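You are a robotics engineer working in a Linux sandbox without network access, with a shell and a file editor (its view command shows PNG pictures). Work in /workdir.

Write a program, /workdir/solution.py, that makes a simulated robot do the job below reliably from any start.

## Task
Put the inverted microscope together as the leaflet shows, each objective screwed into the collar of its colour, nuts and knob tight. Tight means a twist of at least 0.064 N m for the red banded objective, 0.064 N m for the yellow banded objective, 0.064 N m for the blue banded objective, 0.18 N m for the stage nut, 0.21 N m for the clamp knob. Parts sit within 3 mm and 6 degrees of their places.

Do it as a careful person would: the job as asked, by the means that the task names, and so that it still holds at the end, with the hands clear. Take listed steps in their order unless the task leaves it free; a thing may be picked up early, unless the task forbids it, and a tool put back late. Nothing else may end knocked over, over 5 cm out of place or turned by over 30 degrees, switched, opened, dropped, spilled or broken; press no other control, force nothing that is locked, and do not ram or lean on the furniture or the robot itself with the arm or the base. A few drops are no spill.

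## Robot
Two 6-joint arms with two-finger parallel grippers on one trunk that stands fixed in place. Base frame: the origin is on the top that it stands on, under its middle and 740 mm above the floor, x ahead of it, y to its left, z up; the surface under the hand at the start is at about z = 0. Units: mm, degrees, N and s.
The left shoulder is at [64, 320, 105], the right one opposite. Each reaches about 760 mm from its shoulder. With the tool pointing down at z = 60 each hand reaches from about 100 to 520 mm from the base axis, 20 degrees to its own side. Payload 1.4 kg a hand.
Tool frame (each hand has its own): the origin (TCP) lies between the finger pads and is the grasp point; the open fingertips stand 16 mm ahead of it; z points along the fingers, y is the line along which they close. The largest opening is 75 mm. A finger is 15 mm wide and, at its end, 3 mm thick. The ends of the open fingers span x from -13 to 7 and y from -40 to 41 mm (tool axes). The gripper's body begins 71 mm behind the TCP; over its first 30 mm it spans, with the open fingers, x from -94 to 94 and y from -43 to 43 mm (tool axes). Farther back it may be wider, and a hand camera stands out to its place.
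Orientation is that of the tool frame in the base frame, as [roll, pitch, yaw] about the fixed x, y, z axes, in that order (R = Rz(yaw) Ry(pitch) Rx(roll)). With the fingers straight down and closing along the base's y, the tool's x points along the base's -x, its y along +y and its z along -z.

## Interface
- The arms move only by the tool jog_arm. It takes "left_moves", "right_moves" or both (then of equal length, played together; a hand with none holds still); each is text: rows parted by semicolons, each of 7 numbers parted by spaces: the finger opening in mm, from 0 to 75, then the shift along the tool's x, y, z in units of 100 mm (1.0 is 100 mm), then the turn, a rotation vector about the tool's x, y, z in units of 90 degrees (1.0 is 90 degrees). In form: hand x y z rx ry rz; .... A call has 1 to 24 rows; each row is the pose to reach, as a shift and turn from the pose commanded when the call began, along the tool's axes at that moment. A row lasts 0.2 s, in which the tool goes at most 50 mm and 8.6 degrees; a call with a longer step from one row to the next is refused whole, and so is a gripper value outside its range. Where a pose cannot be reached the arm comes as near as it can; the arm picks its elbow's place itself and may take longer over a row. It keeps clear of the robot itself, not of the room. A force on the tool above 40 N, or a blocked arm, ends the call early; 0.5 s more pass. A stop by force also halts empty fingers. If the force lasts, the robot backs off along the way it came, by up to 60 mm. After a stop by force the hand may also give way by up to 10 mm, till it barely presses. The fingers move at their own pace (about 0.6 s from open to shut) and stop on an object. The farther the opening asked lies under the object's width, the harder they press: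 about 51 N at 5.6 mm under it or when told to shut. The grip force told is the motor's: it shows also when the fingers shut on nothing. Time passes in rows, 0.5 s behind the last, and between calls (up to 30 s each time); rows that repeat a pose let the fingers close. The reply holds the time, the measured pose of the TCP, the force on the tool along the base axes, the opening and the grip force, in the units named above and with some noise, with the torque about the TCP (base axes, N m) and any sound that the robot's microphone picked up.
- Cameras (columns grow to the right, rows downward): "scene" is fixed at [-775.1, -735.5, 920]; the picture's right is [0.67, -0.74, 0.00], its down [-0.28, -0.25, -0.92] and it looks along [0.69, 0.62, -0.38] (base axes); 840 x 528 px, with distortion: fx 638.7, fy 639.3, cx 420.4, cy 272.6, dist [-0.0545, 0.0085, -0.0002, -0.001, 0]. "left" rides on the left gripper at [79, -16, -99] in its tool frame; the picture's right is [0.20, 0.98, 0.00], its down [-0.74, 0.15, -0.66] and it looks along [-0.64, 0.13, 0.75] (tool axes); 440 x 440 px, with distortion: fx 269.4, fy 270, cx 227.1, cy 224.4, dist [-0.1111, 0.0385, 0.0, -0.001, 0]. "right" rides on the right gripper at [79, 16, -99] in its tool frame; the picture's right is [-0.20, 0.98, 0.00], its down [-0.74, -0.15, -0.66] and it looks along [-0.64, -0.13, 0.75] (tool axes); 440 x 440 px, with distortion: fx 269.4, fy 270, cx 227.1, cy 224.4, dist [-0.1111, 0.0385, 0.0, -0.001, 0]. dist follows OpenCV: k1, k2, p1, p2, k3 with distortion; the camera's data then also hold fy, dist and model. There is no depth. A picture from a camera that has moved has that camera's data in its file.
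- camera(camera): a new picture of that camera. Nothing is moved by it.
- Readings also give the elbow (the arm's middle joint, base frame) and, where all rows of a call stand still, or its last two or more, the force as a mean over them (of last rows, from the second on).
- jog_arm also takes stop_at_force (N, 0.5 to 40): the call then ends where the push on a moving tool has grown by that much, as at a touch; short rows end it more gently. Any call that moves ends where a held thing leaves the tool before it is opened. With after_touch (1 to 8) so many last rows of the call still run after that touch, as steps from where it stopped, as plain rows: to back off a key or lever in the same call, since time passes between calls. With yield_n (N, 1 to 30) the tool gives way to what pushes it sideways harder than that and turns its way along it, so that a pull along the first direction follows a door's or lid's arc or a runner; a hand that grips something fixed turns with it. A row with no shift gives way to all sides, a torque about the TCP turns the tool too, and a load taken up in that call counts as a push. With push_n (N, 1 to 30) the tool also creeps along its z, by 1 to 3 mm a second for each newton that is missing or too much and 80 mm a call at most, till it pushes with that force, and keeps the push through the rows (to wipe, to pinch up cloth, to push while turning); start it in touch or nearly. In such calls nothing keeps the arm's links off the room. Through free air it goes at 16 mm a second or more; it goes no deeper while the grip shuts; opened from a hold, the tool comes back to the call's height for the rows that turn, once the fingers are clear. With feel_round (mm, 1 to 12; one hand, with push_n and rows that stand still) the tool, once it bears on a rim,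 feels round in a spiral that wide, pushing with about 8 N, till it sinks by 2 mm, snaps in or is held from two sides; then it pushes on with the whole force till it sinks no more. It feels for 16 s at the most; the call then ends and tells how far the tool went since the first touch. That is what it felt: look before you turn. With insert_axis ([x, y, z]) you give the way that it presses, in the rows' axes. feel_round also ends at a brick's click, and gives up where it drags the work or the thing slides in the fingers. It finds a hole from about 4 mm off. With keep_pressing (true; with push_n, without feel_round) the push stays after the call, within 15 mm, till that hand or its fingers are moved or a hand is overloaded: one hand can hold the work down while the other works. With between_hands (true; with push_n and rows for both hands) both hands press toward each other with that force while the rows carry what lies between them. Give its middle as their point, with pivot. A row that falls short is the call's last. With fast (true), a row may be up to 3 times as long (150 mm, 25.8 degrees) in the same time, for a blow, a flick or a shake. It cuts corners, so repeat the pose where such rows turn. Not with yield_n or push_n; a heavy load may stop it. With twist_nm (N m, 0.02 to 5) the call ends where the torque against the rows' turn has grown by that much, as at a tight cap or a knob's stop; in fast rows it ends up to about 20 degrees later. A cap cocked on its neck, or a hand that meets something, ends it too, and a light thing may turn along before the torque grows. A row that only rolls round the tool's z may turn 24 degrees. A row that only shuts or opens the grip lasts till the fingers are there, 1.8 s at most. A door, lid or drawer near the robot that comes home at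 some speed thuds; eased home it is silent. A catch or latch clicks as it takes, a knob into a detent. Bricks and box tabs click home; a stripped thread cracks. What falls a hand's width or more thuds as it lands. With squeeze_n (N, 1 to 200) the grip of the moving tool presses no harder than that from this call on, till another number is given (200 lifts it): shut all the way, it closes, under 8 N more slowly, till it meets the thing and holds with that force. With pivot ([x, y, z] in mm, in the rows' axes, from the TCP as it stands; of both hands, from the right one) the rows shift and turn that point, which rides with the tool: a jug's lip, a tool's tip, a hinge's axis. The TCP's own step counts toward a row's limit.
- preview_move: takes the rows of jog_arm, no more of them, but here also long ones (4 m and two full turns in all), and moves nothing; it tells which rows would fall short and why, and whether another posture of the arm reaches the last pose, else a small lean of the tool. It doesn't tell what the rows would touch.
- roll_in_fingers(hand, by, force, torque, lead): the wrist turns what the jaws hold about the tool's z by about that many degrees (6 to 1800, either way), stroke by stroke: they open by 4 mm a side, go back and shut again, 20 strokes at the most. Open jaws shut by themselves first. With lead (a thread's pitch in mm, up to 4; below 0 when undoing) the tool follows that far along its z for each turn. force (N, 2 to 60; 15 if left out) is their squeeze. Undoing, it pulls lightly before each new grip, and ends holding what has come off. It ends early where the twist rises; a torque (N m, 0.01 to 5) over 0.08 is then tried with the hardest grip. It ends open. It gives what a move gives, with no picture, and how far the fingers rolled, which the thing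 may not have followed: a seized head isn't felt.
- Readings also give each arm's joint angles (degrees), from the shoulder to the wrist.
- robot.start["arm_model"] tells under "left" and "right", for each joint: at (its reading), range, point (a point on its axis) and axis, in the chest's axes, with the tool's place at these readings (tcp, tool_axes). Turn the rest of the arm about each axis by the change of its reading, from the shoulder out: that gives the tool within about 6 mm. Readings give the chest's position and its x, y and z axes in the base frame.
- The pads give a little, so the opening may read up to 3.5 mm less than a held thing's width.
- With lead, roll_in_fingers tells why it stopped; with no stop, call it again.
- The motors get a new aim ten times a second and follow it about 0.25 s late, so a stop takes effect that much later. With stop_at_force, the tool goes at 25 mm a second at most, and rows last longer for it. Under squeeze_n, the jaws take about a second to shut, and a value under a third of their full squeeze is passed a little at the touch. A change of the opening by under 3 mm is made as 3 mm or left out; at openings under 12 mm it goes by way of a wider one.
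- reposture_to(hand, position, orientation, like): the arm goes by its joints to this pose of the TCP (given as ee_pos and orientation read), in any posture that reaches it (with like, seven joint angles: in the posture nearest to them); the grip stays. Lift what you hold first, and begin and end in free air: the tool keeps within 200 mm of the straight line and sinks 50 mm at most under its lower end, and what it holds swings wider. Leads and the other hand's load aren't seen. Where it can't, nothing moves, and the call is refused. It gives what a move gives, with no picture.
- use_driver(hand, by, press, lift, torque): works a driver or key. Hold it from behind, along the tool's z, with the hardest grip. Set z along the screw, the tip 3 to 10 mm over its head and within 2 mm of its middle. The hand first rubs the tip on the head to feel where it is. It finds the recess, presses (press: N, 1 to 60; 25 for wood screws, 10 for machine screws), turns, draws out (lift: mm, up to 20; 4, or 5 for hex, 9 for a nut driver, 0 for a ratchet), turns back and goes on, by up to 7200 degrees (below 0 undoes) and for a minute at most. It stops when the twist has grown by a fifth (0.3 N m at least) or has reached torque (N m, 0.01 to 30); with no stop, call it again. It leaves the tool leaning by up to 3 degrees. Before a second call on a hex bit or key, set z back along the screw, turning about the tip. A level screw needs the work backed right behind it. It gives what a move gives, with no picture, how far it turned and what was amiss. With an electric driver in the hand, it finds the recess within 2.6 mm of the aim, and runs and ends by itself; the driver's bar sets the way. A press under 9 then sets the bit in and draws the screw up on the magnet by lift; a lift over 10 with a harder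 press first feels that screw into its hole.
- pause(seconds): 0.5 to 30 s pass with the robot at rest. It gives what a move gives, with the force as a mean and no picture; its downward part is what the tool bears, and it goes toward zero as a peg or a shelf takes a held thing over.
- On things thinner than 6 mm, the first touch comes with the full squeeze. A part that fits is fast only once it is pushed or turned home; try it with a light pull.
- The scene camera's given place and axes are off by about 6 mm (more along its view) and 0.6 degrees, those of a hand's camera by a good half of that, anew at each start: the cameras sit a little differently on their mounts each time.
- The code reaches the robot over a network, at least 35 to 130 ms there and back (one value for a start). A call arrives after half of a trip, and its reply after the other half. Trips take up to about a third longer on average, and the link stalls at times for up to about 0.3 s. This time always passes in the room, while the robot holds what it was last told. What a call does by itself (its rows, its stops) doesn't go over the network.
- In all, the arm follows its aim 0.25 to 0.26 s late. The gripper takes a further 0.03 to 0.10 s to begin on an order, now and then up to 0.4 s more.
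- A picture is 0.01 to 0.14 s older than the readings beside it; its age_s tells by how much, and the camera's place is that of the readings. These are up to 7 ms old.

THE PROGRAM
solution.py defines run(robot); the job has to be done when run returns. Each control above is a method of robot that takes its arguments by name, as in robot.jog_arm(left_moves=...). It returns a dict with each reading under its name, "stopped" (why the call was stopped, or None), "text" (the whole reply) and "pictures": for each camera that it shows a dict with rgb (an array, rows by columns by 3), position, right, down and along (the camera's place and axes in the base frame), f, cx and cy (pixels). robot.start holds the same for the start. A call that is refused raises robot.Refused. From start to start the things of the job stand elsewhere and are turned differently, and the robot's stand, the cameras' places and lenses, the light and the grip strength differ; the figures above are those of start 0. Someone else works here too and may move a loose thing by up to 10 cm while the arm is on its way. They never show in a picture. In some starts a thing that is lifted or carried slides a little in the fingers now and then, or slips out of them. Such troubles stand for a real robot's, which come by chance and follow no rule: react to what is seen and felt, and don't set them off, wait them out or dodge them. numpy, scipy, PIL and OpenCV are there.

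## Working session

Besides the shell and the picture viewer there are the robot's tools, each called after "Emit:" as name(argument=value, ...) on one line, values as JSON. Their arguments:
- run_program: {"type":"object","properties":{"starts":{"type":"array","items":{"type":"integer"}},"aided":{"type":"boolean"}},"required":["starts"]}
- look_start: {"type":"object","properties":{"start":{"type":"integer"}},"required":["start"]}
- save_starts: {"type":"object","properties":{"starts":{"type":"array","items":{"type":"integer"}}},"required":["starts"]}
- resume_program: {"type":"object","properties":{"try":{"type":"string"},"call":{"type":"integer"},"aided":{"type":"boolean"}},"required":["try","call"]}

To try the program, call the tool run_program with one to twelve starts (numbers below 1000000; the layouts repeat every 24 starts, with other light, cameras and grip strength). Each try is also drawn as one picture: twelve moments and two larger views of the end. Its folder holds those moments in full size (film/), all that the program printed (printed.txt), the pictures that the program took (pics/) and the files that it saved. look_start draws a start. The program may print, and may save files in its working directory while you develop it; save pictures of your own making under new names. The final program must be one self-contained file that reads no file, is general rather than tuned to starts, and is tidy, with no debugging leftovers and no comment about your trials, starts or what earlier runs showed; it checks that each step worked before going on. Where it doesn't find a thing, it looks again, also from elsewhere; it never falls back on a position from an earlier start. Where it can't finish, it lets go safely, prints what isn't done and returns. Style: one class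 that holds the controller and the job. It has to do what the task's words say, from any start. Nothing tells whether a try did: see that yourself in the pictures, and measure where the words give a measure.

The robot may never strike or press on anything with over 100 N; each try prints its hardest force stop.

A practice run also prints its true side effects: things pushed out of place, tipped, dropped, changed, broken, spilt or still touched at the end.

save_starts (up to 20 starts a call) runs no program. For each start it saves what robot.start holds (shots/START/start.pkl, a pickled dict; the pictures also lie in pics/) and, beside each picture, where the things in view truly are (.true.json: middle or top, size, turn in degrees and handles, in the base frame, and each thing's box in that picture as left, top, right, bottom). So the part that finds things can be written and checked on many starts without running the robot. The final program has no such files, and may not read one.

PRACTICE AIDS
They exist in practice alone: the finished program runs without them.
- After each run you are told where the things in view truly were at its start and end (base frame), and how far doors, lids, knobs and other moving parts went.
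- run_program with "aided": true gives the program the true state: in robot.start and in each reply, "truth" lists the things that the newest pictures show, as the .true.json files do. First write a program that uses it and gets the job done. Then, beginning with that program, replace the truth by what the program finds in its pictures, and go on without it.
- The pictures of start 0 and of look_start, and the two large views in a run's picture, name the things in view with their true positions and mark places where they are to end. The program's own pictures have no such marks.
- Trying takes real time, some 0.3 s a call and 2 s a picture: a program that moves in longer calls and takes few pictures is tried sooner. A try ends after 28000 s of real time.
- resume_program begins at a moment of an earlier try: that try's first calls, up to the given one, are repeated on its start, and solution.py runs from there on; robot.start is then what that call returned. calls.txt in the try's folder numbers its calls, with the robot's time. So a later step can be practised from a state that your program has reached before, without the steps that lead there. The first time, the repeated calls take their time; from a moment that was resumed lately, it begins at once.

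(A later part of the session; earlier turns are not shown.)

```bash
cd /workdir && wc -l src/*.py && cat src/d_job.py
```

```text
  555 src/a_head.py
  470 src/b_see.py
  239 src/c_move.py
  368 src/d_job.py
 1632 total

    # ------------------------------------------------------------ choosing grips

    def strain(self, arm, tools, axis, rise, gap, things):
        """How awkward each of some hand poses is, with its approach along an axis; infinite where impossible."""
        poses = shift(axis, np.array([0, .3, 1]) * rise) @ tools[..., None, :, :]
        joints, spare = self.joints_for(arm, poses)
        spare, room = spare.min(-1), np.zeros(poses.shape[:-2])
        if (spare > 2).any():
            room[spare > 2] = self.room(arm, joints[spare > 2], gap, things, -8)
        room = np.minimum(room.min(-1), room[..., -1] - 6)
        cost = 40 / np.clip(spare, 2, 20) + 40 / np.clip(room, 1, 10) + abs(joints[..., 0, 4:]) @ [1 / 10, 1 / 30]
        return np.where(room > 1.2, cost + 12 * (arm.name == 'right'), np.inf)

    def others(self, thing):
        return [other for other in self.known() if other is not thing]

    def plan(self, thing, start, seat, depth):
        """The best arm and grip to take a part from one pose to another. The cost is infinite if there is none."""
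        others, period, top = self.others(thing), PERIOD.get(thing.kind), 2 * MODELS[thing.kind].centre[2]
        seats = seat @ spin(Z, np.arange(0, 360, period or 15))
        plans = []
        for arm in self.arms:
            for x, y, tip, width, turns, handicap in GRIPS[thing.kind]:
                grips = grip_poses((x, y, tip), PITCHES[:, None], np.array(turns))
                rise, gap = max(66, top + 15 - tip), min(width + 16, 75)
                taking = self.strain(arm, start @ grips, start[:3, 2], rise, gap, others)
                tools = seats @ grips[:, :None if period else 1, None]
                giving = self.strain(arm, tools, seat[:3, 2], depth + 16, min(width + 10, 75), others)
                cost = taking[..., None] + giving + PITCHES[:, None, None] / 7 + handicap
                pitch, turn, which = np.unravel_index(cost.argmin(), cost.shape)
                plans.append(Record(cost=cost.min(), arm=arm, grip=grips[pitch, turn], width=width, gap=gap, rise=rise,
                                    seated=inverse(seat) @ tools[pitch, turn if period else 0, which], pitch=PITCHES[pitch]))
        return min(plans, key=lambda plan: plan.cost)

    def plan_strokes(self, thing):
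        """The arm and grip for turning a screwed part, and the longest stroke that they allow."""
        x, y, tip, width, turns, _ = GRIPS[thing.kind][0]
        grips, place = grip_poses((x, y, tip), PITCHES[:, None], np.array(turns)), self.place_of(thing)
        plans = []
        for arm in self.arms:
            strain = self.strain(arm, place @ grips, Z, 25, width + 10, self.others(thing))
            sweeps = np.array([np.roll(strain, k, -1) for k in range(15)])
            cost = np.maximum.accumulate(sweeps, 0) + (400 / (np.arange(15) - .9).clip(.1))[:, None, None] + PITCHES[:, None] / 7
            count, pitch, turn = np.unravel_index(cost.argmin(), cost.shape)
            plans.append(Record(cost=cost.min(), arm=arm, grip=grips[pitch, turn], width=width, gap=width + 10, rise=25,
                                stroke=15 * count, pitch=PITCHES[pitch]))
        return min(plans, key=lambda plan: plan.cost)

    def free_spots(self, thing):
        """Upright poses for a part on free table in front of the left arm, the roomiest first."""
        body, foot = MODELS[thing.kind], self.arms[0].base
        heading, reach, turn = self.random.uniform((-80, 200, 0), (80, 430, 360), (500, 3)).T
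        spots = foot @ spin(Z, heading) @ shift(X, reach) @ spin(Z, turn) @ pose(-body.centre * [1, 1, 0])
        points = carry(spots, cover(body, np.eye(4))[:, :3])
        room = np.minimum.reduce([self.distance_to(self.others(thing), points), norm(points[..., :2]) - 110,
                                  norm((points - foot[:3, 3])[..., :2]) - 130]).min(1)
        return spots[np.argsort(-room)[:min((room > 25).sum(), 50)]]

    # ------------------------------------------------------------ picking up

    def confirm(self, arm, thing):
        """Look at a thing again, and give it up if it is not where it was."""
        before = self.place_of(thing)
        merit = self.look(arm).merit.get(id(thing), .5)
        if merit < .45 and thing.frame is not None and thing.trust < 2:
            self.forget(thing)
        if norm((self.place_of(thing) - before)[:3, 3]) > 12:
            raise RuntimeError(f'the {thing.kind} has been moved')

    def reach_for(self, thing, plan):
        """Put the open fingers round a part."""
        arm = plan.arm
        self.give_way_to(arm)
        for _ in range(4):
            if self.doubt(arm, self.place_of(thing) @ plan.grip, thing) > 4:
                points = np.array([self.place_of(other)[:3, 3] for other in self.known()])
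                self.vantage(arm, points, np.exp(-norm(points - self.place_of(thing)[:3, 3]) / 150))
        arm.opening = plan.gap
        self.travel(arm, self.place_of(thing) @ shift(Z, plan.rise) @ plan.grip)
        arm.way_out = self.place_of(thing)[:3, 2]
        for height in (2, 0, 0):
            if height or norm(self.pad_offset(thing, plan)[:3]) > 1.6:
                if height:
                    self.confirm(arm, thing)
                arm.aim = arm.read
                if self.slide(arm, self.place_of(thing) @ shift(Z, height) @ plan.grip, stop_at_force=15):
                    raise RuntimeError(f'the fingers met something beside the {thing.kind}')
                if height:
                    self.confirm(arm, thing)

    def pad_offset(self, thing, plan):
        """From the pads to where they should be on a part."""
        return untwist(inverse(self.tool(plan.arm) @ PAD) @ self.place_of(thing) @ plan.grip @ PAD)

    def take(self, thing, plan):
        arm = plan.arm
        self.log('plan', thing.kind, arm.name, 'cost', plan.cost, 'pitch', plan.pitch, 'width', plan.width, self.joints_for(arm, self.place_of(thing) @ plan.grip)[0].round())
        self.reach_for(thing, plan)
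        self.set_fingers(arm, 0, SQUEEZE.get(thing.kind, 200))
        offset = self.pad_offset(thing, plan)
        self.log('gripped', arm.gap, plan.width, offset, self.robot.last[arm.name + '_gripper_force'])
        if not -5 < arm.gap - plan.width < 3:
            raise RuntimeError(f'the fingers missed the {thing.kind}')
        in_hand = PAD @ twist(offset * [1, 0, 1, 0, 1, 0]) @ inverse(plan.grip @ PAD)
        self.put(thing, in_hand, (2, .3, .6, .7, 1.5, .7), arm, PAD @ spin(Y, plan.pitch))
        arm.held, arm.width, thing.trust = thing, plan.width, 0
        self.back_off(arm, plan.rise)
        self.look(arm)
        thing.trust = 2
        self.log('in hand', self.pad_offset(thing, plan), arm.gap, arm.force)

    # ------------------------------------------------------------ putting on

    def seat_of(self, step):
        return self.place_of(self.fitted[step.host]) @ step.seat if step.host else step.seat

    def miss(self, thing, step):
        """A part's offset from its seat, leaving out turns that make no difference."""
        offset = inverse(self.seat_of(step)) @ self.place_of(thing)
        return untwist(offset @ spin(Z, -idle_turn(thing.kind, offset)))

    def hand_for(self, arm, step, height, plan=None):
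        """The pose of a hand that holds its part at some height over the seat."""
        seat, in_hand = self.seat_of(step), inverse(self.tool(arm)) @ self.place_of(arm.held)
        offset = plan.seated @ in_hand if plan else inverse(seat) @ self.place_of(arm.held)
        return seat @ pose(height * Z, idle_turn(step.kind, offset) * Z) @ inverse(in_hand)

    def line_up(self, arm, step):
        """Bring a held part right over its seat, and look at both."""
        self.slide(arm, self.hand_for(arm, step, step.depth + 3), stop_at_force=15)
        self.look(arm)
        arm.aim = arm.read
        self.log('lined', self.miss(arm.held, step))

    def insert(self, arm, step):
        """Lower a held part into its seat. Where it bears on a rim, lift it and try a little to the side."""
        thing = arm.held
        for attempt in range(14):
            self.line_up(arm, step)
            seat = self.seat_of(step)
            depthwise = unit(np.cross(np.cross(seat[:3, 2], (self.place_of(thing) - self.camera(arm))[:3, 3]), seat[:3, 2]))
            aside = seat[:3, :3] @ spin(Z, 137.5 * attempt)[:3, 0] * np.sqrt(max(attempt - 1, 0)) * .7
            aside += .6 * depthwise * (aside @ depthwise)
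            goal = pose(aside) @ self.hand_for(arm, step, step.depth + 2)
            self.slide(arm, goal, hold=0)
            self.slide(arm, shift(seat[:3, 2], -6.5) @ goal, .06, hold=1)
            self.log('pecked', aside, self.miss(thing, step), arm.force)
            if self.miss(thing, step)[2] < step.depth - 1.8 and self.press_home(arm, step):
                return
            self.back_off(arm, step.depth + 3 - self.miss(thing, step)[2])
        raise RuntimeError(f'the {step.name} does not find its seat')

    def press_home(self, arm, step):
        """Push a part that has entered its seat, harder each time, until it is seen to be down."""
        for force in (10, 18, 28):
            if self.miss(arm.held, step)[2] > step.rest + .5 or force > 10:
                self.slide(arm, self.hand_for(arm, step, step.rest - force / 3.5), stop_at_force=force)
            self.log('pressed', self.miss(arm.held, step), arm.force)
            self.look(arm)
            miss = self.miss(arm.held, step)
            self.log('seen', miss)
            if miss[2] < step.rest + (1.7 if force < 28 else np.clip((step.depth - step.rest) / 2, 1.7, 3)):
                return True
        return False

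    def place(self, thing, step, plan):
        """Carry a held part to its seat or to a spot on the table, and let go of it there."""
        arm = plan.arm
        self.travel(arm, self.hand_for(arm, step, step.depth + 16, plan))
        self.look(arm)
        arm.aim, arm.way_out = arm.read, self.seat_of(step)[:3, 2]
        self.log('CK', step.name, 'brought')
        if step.host:
            self.insert(arm, step)
        else:
            self.line_up(arm, step)
            self.slide(arm, self.hand_for(arm, step, -2.5), .06)
        self.settle(thing, step, step.rest, self.miss(thing, step)[5])
        arm.held = None
        self.let_go(arm, plan.width, max(step.depth + 16, 25))
        self.inspect(arm, thing, step, step.rest)

    def settle(self, thing, step, height, turn=0):
        """Take a part to rest in its seat, and allow for all under it having shifted."""
        seated, lean = step.seat @ pose(height * Z, turn * Z), LEAN.get(thing.kind, .25)
        self.put(thing, seated, (.25, .25, 1.2, lean, lean, 1.5) if step.host else ON_TABLE, self.fitted.get(step.host))
        for link in self.ancestry(thing.carrier):
            lean = LEAN.get(link.kind, .1) / 2
            self.loosen(link, (.15, .15, .3 * (link.carrier is not None), lean, lean, .1 + lean), link.frame)

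    def let_go(self, arm, width, rise):
        self.slide(arm, self.tool(arm), hold=0)
        self.set_fingers(arm, width + 10)
        self.back_off(arm, rise)

    def inspect(self, arm, thing, step, height):
        """Look whether a part that was let go rests in its seat or nearby; in doubt, look from elsewhere too."""
        top = carry(self.seat_of(step), [MODELS[thing.kind].centre * [1, 1, 2]])
        for attempt in range(3):
            if attempt:
                self.vantage(arm, top, [1])
                self.settle(thing, step, height)
            for spread in ((0, 0, 3, 0, 0, 1) if step.host else (3, 3, 0, 0, 0, 3), (4, 4, 4, 4, 4, 2)):
                merit = self.look(arm, thing, spread).merit.get(id(thing), .4)
                if merit > .45 or thing.frame is None:
                    break
            self.log('inspected', thing.frame is not None and self.miss(thing, step), merit)
            if merit > .45 and (not step.host or self.sits(thing, step, height)):
                return
        if merit < .3 and not thing.tight:
            self.forget(thing)
            raise RuntimeError(f'the {step.name} has left its seat')
        if step.host and not self.sits(thing, step, height):
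            raise RuntimeError(f'the {step.name} does not sit well')

    def sits(self, thing, step, height):
        miss = self.miss(thing, step)
        return norm(miss[:2]) < 2.5 and miss[2] < max(height + 2.2, 2.8 * bool(step.twist)) and norm(miss[3:]) < 5.5

    # ------------------------------------------------------------ screwing

    def screw(self, thing, step):
        """Turn a part home, stroke by stroke, until the wrist measures well over the torque that makes it tight."""
        plan = self.plan_strokes(thing)
        self.log('strokes', plan.arm.name, plan.cost, 'pitch', plan.pitch, 'stroke', plan.stroke)
        if not np.isfinite(plan.cost):
            raise RuntimeError(f'there is no room to turn the {step.name}')
        arm = plan.arm
        self.reach_for(thing, plan)
        height = self.miss(thing, step)[2]
        start = spin(Z, idle_turn(step.kind, inverse(self.seat_of(step)) @ self.place_of(thing))) @ plan.grip

        def sweep(begin, end, drop, **options):
            turns = np.linspace(begin, end, 3 + int(abs(end - begin) / 6))
            way = self.reading_for(arm, self.seat_of(step) @ shift(Z, height - drop) @ spin(Z, -turns) @ start)
            stopped = self.follow(arm, np.array([arm.aim, *way[1:]]), **options)
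            offset = inverse(self.seat_of(step)) @ self.tool(arm) @ inverse(start)
            return stopped, (60 - idle_turn(step.kind, offset)) % 360 - 60

        total, enough = 0, step.twist + .15
        for count in range(int(600 * step.rest / step.lead / plan.stroke) + 5):
            arm.opening, far = plan.width - 4, height > 1.2 + step.lead * plan.stroke / 360
            stopped, turned = sweep(0, plan.stroke - 12, 1, pace=2 if far else 1.2, hold=0, fast=bool(far),
                                    twist_nm=.6 * step.twist + (.15 if far else .05))
            total += turned
            self.log('stroke', count, round(total), height, (inverse(self.seat_of(step)) @ self.tool(arm) @ inverse(start))[:3, 3], arm.force, arm.torque[2], arm.gap)
            if arm.gap < plan.width - 3.3:
                raise RuntimeError(f'the fingers missed the {step.name}')
            if stopped:
                arm.opening, nudge, torques = 0, 1.2 + 14 * step.twist, [0]
                for angle in np.arange(turned, min(turned + 11 * nudge, plan.stroke), nudge):
                    turned = sweep(angle, angle + nudge, 0, hold=2)[1]
                    torques = [torques[-1], arm.torque[2]]
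                    self.log('   tighten', turned, arm.torque)
                    if (sum(torques) + min(torques)) / 3 > enough:
                        self.log('CK', step.name, 'tight')
                        self.let_go(arm, plan.width, 25)
                        thing.tight = True
                        return self.inspect(arm, thing, step, 0)
                enough = max(enough - .02 * (not far), step.twist + .08)
            drop = min(step.lead * turned / 360, max(height, 0))
            height -= drop
            thing.frame = thing.frame @ shift(Z, -drop)
            arm.opening = plan.width + 10
            sweep(turned, 0, 0, pace=2.4, hold=1, fast=True)
            if count % 3 == 2:
                self.loosen(thing, (0, 0, 1, 0, 0, 0), thing.frame)
                self.look(arm)
                arm.aim, height = arm.read, self.miss(thing, step)[2]
                self.log('  seen', self.miss(thing, step))
        raise RuntimeError(f'the {step.name} does not come tight')

    # ------------------------------------------------------------ the whole job

    def relay(self, thing, step):
        """Move a part to a spot on the table from which it can be fitted with one grip."""
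        spots, here = self.free_spots(thing), self.place_of(thing)
        onward = np.array([self.plan(thing, spot, self.seat_of(step), step.depth).cost for spot in spots])
        plans = {i: self.plan(thing, here, spots[i], 0) for i in np.argsort(onward)[:16]}
        best = min(plans, key=lambda i: plans[i].cost + 2 * onward[i], default=None)
        if best is None or not np.isfinite(plans[best].cost + onward[best]):
            raise RuntimeError(f'no grip takes the {step.name} to its seat')
        self.log('relay', untwist(spots[best]), onward[best])
        self.take(thing, plans[best])
        self.place(thing, job_step(step.name, step.kind, None, spots[best], 0), plans[best])

    def fit(self, step):
        """Do one step of the leaflet, going on from wherever its part is now."""
        def candidates():
            return [thing for thing in self.known(step.kind) if not any(thing is done for done in self.fitted.values())]

        for count in range(25):
            if candidates() and self.known('stand') and (count > 4 or all(thing.frame is not None for thing in self.things)):
                break
            self.explore()
        if not candidates():
            raise RuntimeError(f'the {step.name} cannot be found')
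        thing = max(candidates(), key=lambda thing: (thing.carrier is not None, thing.trust))
        if not (thing.tight or self.sits(thing, step, step.rest)):
            plan = self.plan(thing, self.place_of(thing), self.seat_of(step), step.depth)
            if plan.cost > 75:
                self.relay(thing, step)
                self.log('CK', step.name, 'relayed')
                plan = self.plan(thing, self.place_of(thing), self.seat_of(step), step.depth)
            if not np.isfinite(plan.cost):
                raise RuntimeError(f'no grip takes the {step.name} to its seat')
            self.take(thing, plan)
            self.place(thing, step, plan)
        if step.twist:
            self.log('CK', step.name, 'on thread')
            self.screw(thing, step)
        self.fitted[step.name] = thing
        self.log('CK', step.name, 'done')

    def set_down(self, arm):
        """Put a held part on the nearest free spot that its grip allows."""
        thing = arm.held
        spots, grip = self.free_spots(thing), inverse(self.place_of(thing)) @ self.tool(arm)
        cost = self.strain(arm, spots @ grip, Z, 25, arm.width + 10, self.others(thing))
        if not np.isfinite(cost).any():
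            raise RuntimeError(f'there is no place to put the {thing.kind} down')
        spot = spots[np.argmin(cost + norm(spots[:, :3, 3] - self.tool(arm)[:3, 3]) / 30)]
        self.place(thing, job_step(thing.kind, thing.kind, None, spot, 0), Record(arm=arm, width=arm.width, seated=grip))

    def recover(self):
        """Get both hands empty and into free air."""
        self.note(self.robot.pause(seconds=1))
        for arm in self.arms:
            arm.aim = arm.read
            self.check_load(arm)
            if not arm.held and not arm.parked:
                self.set_fingers(arm, max(arm.opening, arm.gap + 10 * (arm.opening < arm.gap)))
            if arm.way_out is not None:
                self.back_off(arm, 30)
            if arm.held:
                self.set_down(arm)

    def persist(self, action, *arguments, tries=6):
        """Do something, recovering from mishaps between tries. Tells whether it was done."""
        for attempt in range(tries):
            try:
                if attempt:
                    self.recover()
                action(*arguments)
                return True
            except (RuntimeError, ValueError, self.robot.Refused) as trouble:
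                self.log('CK', 'TROUBLE', trouble)
                print(f'Trouble: {trouble}.')
        return False

    def withdraw(self):
        for arm in self.arms:
            self.park(arm)

    def assemble(self):
        if self.fitted or self.persist(self.survey):
            for step in STEPS:
                if step.name not in self.fitted and not self.persist(self.fit, step):
                    break
        self.persist(self.recover, tries=2)
        self.persist(self.withdraw)
        undone = [step.name for step in STEPS if step.name not in self.fitted]
        print('Not done: ' + ', '.join(undone) + '.' if undone else 'The microscope is put together.')


def run(robot):
    Assembler(robot).assemble()
```

```bash
cd /workdir && cat src/c_move.py
```

```text
    # ------------------------------------------------------------ moving

    def joints_for(self, arm, tools):
        """Joint readings that truly put a hand at some poses, and the degrees they have to spare."""
        read = tools
        for _ in range(3):
            read = read @ inverse(chain(arm.base, solve(arm.base, read)[0], self.state[arm.slots])[-1]) @ tools
        return solve(arm.base, read)

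    def reading_for(self, arm, tools):
        return chain(arm.base, self.joints_for(arm, tools)[0])[-1]

    def jog(self, arm, reads, hold=0, **options):
        """Send a hand through poses as its motors read them. Returns why it was stopped, if it was."""
        reads = np.array([arm.aim] * (arm.opening != arm.opened) + [*reads] + [reads[-1]] * hold)
        arm.opened = arm.opening
        for first in range(0, len(reads), 24):
            rows = untwist(inverse(arm.aim) @ reads[first:first + 24]) / np.repeat([100, 90], 3)
            text = ';'.join(' '.join(f'{value:.5f}' for value in (arm.opening, *row)) for row in rows)
            reply = self.robot.jog_arm(**{arm.name + '_moves': text}, **options)
            self.note(reply)
            arm.aim, arm.parked = reads[first + len(rows) - 1], False
            short = any(words in reply['text'] for words in ('out of reach', 'short by'))
            if reply['stopped'] or short or 'push_n' in options:
                arm.aim = arm.read
            if self.check_load(arm):
                raise RuntimeError('a part slipped out of the fingers')
            if short:
                arm.blocked = np.vstack([arm.blocked, solve(arm.base, arm.read)[0]])
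                raise RuntimeError('the arm could not follow its path')
            if reply['stopped']:
                return reply['stopped']
        return None

    def check_load(self, arm):
        """Tell whether a hand has lost its load; that then has to be found again."""
        lost = arm.held and arm.gap < arm.width - 6
        if lost:
            self.forget(arm.held)
            arm.held = None
        return lost

    def follow(self, arm, tools, pace=1., hold=2, **options):
        """Take a hand smoothly along closely spaced poses as read."""
        steps = untwist(inverse(tools[:-1]) @ tools[1:])
        length = np.r_[0, np.cumsum(np.maximum(norm(steps[:, :3]) / 36, norm(steps[:, 3:]) / 7) / pace + 1e-9)]
        rows = int(length[-1] + min(2, 1.5 * np.sqrt(length[-1]))) + 1
        speed = np.minimum(np.minimum(np.arange(rows) + 1, rows - np.arange(rows)), 3)
        place = np.interp(np.cumsum(speed) / speed.sum() * length[-1], length, np.arange(len(tools)))
        index = np.minimum(place.astype(int), len(steps) - 1)
        return self.jog(arm, tools[index] @ twist(steps[index] * (place - index)[:, None]), hold, **options)

    def slide(self, arm, goal, pace=.5, **options):
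        """Move a hand along a straight line to a true pose."""
        start = self.tool(arm)
        way = start @ twist(np.linspace(0, 1, 6)[:, None] * untwist(inverse(start) @ goal))
        reads = self.reading_for(arm, way)
        return self.follow(arm, np.array([arm.aim, *reads[1:]]), pace, **options)

    def back_off(self, arm, length):
        """Leave a part or a seat the way the hand came, as far as the arm reaches."""
        goals = shift(arm.way_out, np.linspace(0, length, 12)) @ self.tool(arm)
        reached = np.cumprod(self.joints_for(arm, goals)[1] > -1).sum()
        self.slide(arm, goals[max(reached - 1, 0)], hold=1)

    def set_fingers(self, arm, opening, squeeze=200):
        arm.opening = float(np.clip(opening, 0, 75))
        self.jog(arm, [arm.aim], 0 if opening else 2, squeeze_n=squeeze)

    def room(self, arm, joints, gap, things, floor, held=None):
        """Least free room round an arm at stacks of joint readings. `held` is a ball cover of its load."""
        frames = chain(arm.base, joints, self.state[arm.slots])
        balls = np.vstack([hand_balls(gap, arm.mount)] + [held] * (held is not None))
        hand, links = carry(frames[-1], balls[:, :3]), link_balls(frames)
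        points, radii = np.concatenate([hand, links[..., 9:, :]], -2), np.r_[balls[:, 3], LINK_BALLS[9:, 4]]
        own = np.concatenate([links[..., :9, :], np.broadcast_to(LINK_BALLS[:9, 4:], links[..., :9, :1].shape)], -1)
        rooms = [(np.minimum(self.distance_to(things, points), points[..., 2] - floor) - radii - 8 * (radii > 15)).min(-1),
                 3 * (between(hand, balls[:, 3], own) - 18), 3 * (between(points, radii, TRUNK) - 22)]
        if len(arm.blocked):
            rooms.append(10 * (norm(joints[..., None, :] - arm.blocked).min(-1) - 5))
        return np.minimum.reduce(rooms)

    def free_room(self, arm, joints):
        """Room for a journey: high over things not yet found, wide of the free pillar, and with the dish level."""
        things = [thing for thing in self.known() if not self.is_arm(thing.carrier)]
        in_hand = arm.held and inverse(self.tool(arm)) @ self.place_of(arm.held)
        held = arm.held and cover(MODELS[arm.held.kind], in_hand)
        pillar = self.known('lamp pillar')
        floor = LOW if pillar and pillar[0].trust > 0 or arm.held else HIGH
        room = self.room(arm, joints, arm.gap, things, floor - 22, held)
        if pillar and pillar[0].carrier is None:
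            room = np.minimum(room, .4 * self.room(arm, joints, arm.gap, pillar, -99, held))
        if arm.held and arm.held.kind == 'culture dish':
            lean = norm((chain(arm.base, joints, self.state[arm.slots])[-1] @ in_hand)[..., :2, 2])
            room = np.minimum(room, 4 * (13 - np.degrees(lean)))
        return room

    def route(self, arm, ends, margin):
        """The shortest way between two postures through random raised ones that keeps some margin, as straight legs."""
        upright = arm.held is not None and arm.held.kind == 'culture dish'
        share = self.random.choice([0, 0, .15, .3, .5, .7, .85, 1, 1], (400, 1))
        tools = chain(arm.base, ends[0] + share * (ends[1] - ends[0]))[-1]
        outward = unit((tools[:, :3, 3] - arm.base[:3, 3]) * [1, 1, 0])
        offsets = self.random.uniform((-170, -60, 0, 0, -50), (50, 60, 190, 35 * (not upright), 50), (400, 5))
        out, side, up, lean, turn = (offsets * self.random.uniform(.2, 1.2, (400, 1))).T[..., None]
        tools[:, :3, :3] = (pose(turn=-lean * np.cross(Z, outward)) @ pose(turn=turn * Z) @ tools)[:, :3, :3]
        tools[:, :3, 3] += out * outward + side * np.cross(Z, outward) + up * Z
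        vias, spare = solve(arm.base, tools)
        vias = vias[spare > 2]
        nodes = np.r_[ends, vias[self.free_room(arm, vias) > margin + 2][:70]]
        tips, rooms = chain(arm.base, ends)[-1][:, :3, 3], self.free_room(arm, ends)
        lengths = norm((nodes[:, None] - nodes) * [7, 6, 6, 4, 3, 1.5]) + 30
        legs = {}
        while len(legs) < 250:
            before = shortest_path(lengths, directed=False, indices=0, return_predecessors=True)[1]
            if before[1] < 0:
                break
            way = [1]
            while way[0]:
                way.insert(0, before[way[0]])
            unchecked = [leg for leg in zip(way, way[1:]) if leg not in legs]
            if not unchecked:
                self.log('travel', arm.name, nodes[way].round(), len(legs), rooms, margin)
                return [legs[leg] for leg in zip(way, way[1:])]
            a, b = unchecked[0]
            joints = legs[a, b] = np.linspace(nodes[a], nodes[b], 3 + int(lengths[a, b] / 14))
            gone = norm(chain(arm.base, joints)[-1][:, None, :3, 3] - tips)
            if (self.free_room(arm, joints) < np.minimum((rooms - 2 + margin * gone / 100).min(1), margin)).any():
                lengths[a, b] = lengths[b, a] = 0
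        return None

    def travel(self, arm, goal):
        """Take a hand round all things to a true pose."""
        end, spare = self.joints_for(arm, goal)
        if spare < 0:
            raise RuntimeError('a pose is out of reach')
        ends = np.array([solve(arm.base, arm.read)[0], end])
        legs = next(filter(None, (self.route(arm, ends, margin) for margin in (20, 16, 12, 9, 7, 5))), None)
        if not legs:
            raise RuntimeError('there is no free way for the arm')
        arm.aim, arm.way_out = arm.read, None
        for leg in legs:
            if self.follow(arm, chain(arm.base, leg)[-1], .6 if arm.held else 1, 2 * (leg is legs[-1])):
                raise RuntimeError('the arm met something on its way')

    def lookout(self, arm, heading, reach, height, pitch, turn=0):
        """A pose of the hand in the axes of its arm; all numbers may be stacks."""
        place = np.multiply.outer(reach, X) + np.multiply.outer(height, Z)
        return arm.base @ spin(Z, heading) @ pose(place) @ spin(Z, turn) @ spin(Y, 180 - np.asarray(pitch))

    def park(self, arm):
        if not arm.parked:
            self.travel(arm, self.lookout(arm, 95 if arm.name == 'left' else -30, 240, 225, 22))
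            arm.parked = True

    def give_way_to(self, arm):
        self.park(self.arms[arm is self.arms[0]])

    # ------------------------------------------------------------ searching

    def sight(self, arm, cameras, points, hidden=False):
        """How well a hand's camera shows some points from each of many poses, from 0 to 1."""
        local = carry(inverse(cameras), points)
        pixel = project(arm.view, local)
        u, v = np.moveaxis(np.clip(pixel, 0, np.array(arm.view.open.shape[::-1]) - 1).astype(int), -1, 0)
        steep = (cameras[..., None, 2, 3] - points[:, 2]) / norm(local)
        value = arm.inner[v, u] * (local[..., 2] > 60) * np.clip(1.7 - norm(local) / 300, 0, 1) * np.clip(3 * steep - .6, 0, 1)
        if hidden:
            scene = [(MODELS[thing.kind], inverse(cameras) @ self.place_of(thing)) for thing in self.known()]
            shown = np.flatnonzero(value)
            value[shown] *= cast(scene, unit(local[shown]))[0] > norm(local[shown]) - 45
        return value

    def vantage(self, arm, points, weights):
        """Go to where a hand's camera best shows some points, and look."""
        here = solve(arm.base, arm.read)[0]
        first = -90 if arm.name == 'left' else -15
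        near = 480 if self.known('leaflet') else 260
        tools = self.lookout(arm, *self.random.uniform((first, 130, 90, 0, -75), (100, near, 250, 40, 75), (900, 5)).T)
        joints, spare = self.joints_for(arm, tools)
        keep = spare > 3
        keep[keep] = self.free_room(arm, joints[keep]) > 22 + min(self.doubt(arm, arm.read), 20)
        if not keep.any():
            raise RuntimeError('there is no free place to look from')
        tools, cameras = tools[keep], tools[keep] @ arm.mount
        ease = self.random.uniform(.85, 1, len(tools)) / (1 + abs(joints[keep] - here)[:, 0] / 200)
        best = np.argsort(-self.sight(arm, cameras, points) @ weights * ease)[:10]
        gains = [self.sight(arm, cameras[i], points, True) @ weights * ease[i] for i in best]
        self.travel(arm, tools[best[np.argmax(gains)]])
        return self.look(arm)

    def doubt(self, arm, tool, thing=None):
        """Spread of a hand's true place at a pose, as seen from a thing if one is given."""
        errors = self.state[arm.slots] + .01 * np.eye(len(arm.slots) + 1, len(arm.slots), -1)
        tips = chain(arm.base, solve(arm.base, tool)[0], errors)[-1][:, :3, 3]
        slope = np.zeros((3, len(self.state)))
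        slope[:, arm.slots] = (tips[1:] - tips[0]).T / .01
        if thing:
            motion = self.motions(self.state)[id(thing)]
            slope -= motion[:3] + np.cross(motion[3:].T, tips[0]).T
        return np.sqrt(np.trace(slope @ self.cov @ slope.T))

    def explore(self):
        """Look at what is left unsearched of the table, and again at things that were seen only once."""
        arm, lost = self.arms[0], any(thing.frame is None for thing in self.things)
        unsure = [carry(self.place_of(thing), [MODELS[thing.kind].centre])[0] for thing in self.known()
                  if thing.trust < 1 and thing.carrier is None and thing.kind != 'leaflet']
        stand = self.known('stand')
        centre = self.place_of(stand[0])[:3, 3] if stand else arm.base[:3, 3] + 250 * X
        weights = self.unseen * np.exp(-(norm(self.cells - centre) / 480) ** 4) * (self.distance_to(self.known(), self.cells) > 0)
        self.searching = True
        self.give_way_to(arm)
        self.vantage(arm, np.vstack([self.cells, *unsure]), np.r_[weights * lost, [8] * len(unsure)])

    def survey(self):
        """Calibrate both cameras and find everything."""
        for arm in self.arms:
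            arm.view = self.picture(arm)
            self.calibrate_mount(arm.view)
            border = np.pad(self.picture(arm).open[1:-1, 1:-1], 1).astype(np.uint8)
            arm.inner = np.clip(cv2.distanceTransform(border, cv2.DIST_L2, 3) / 25 - .3, 0, 1)
            here = self.tool(arm)
            heading = solve(arm.base, arm.read)[0][0]
            self.slide(arm, shift(Z, 225 - here[2, 3]) @ here @ pose(turn=-24 * spin(Z, heading)[:3, 1] @ here[:3, :3]), 1)
        left, right = self.arms
        self.park(right)
        for heading, reach in ((0, 140), (20, 140), (-15, 200), (10, 180), (-30, 140), (40, 140), (-8, 130)):
            if not (self.known('stand') and self.known('leaflet')):
                self.travel(left, self.lookout(left, heading, reach, 215, 26))
                self.look(left)
        for count in range(30):
            if all(thing.frame is not None and (thing.trust > 0 or thing.kind == 'leaflet' or count > 12) for thing in self.things):
                break
            self.explore()
        if not self.known('stand'):
            raise RuntimeError('the stand cannot be found')
        self.fitted['stand'] = self.known('stand')[0]
        self.log('CK', 'survey')
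```

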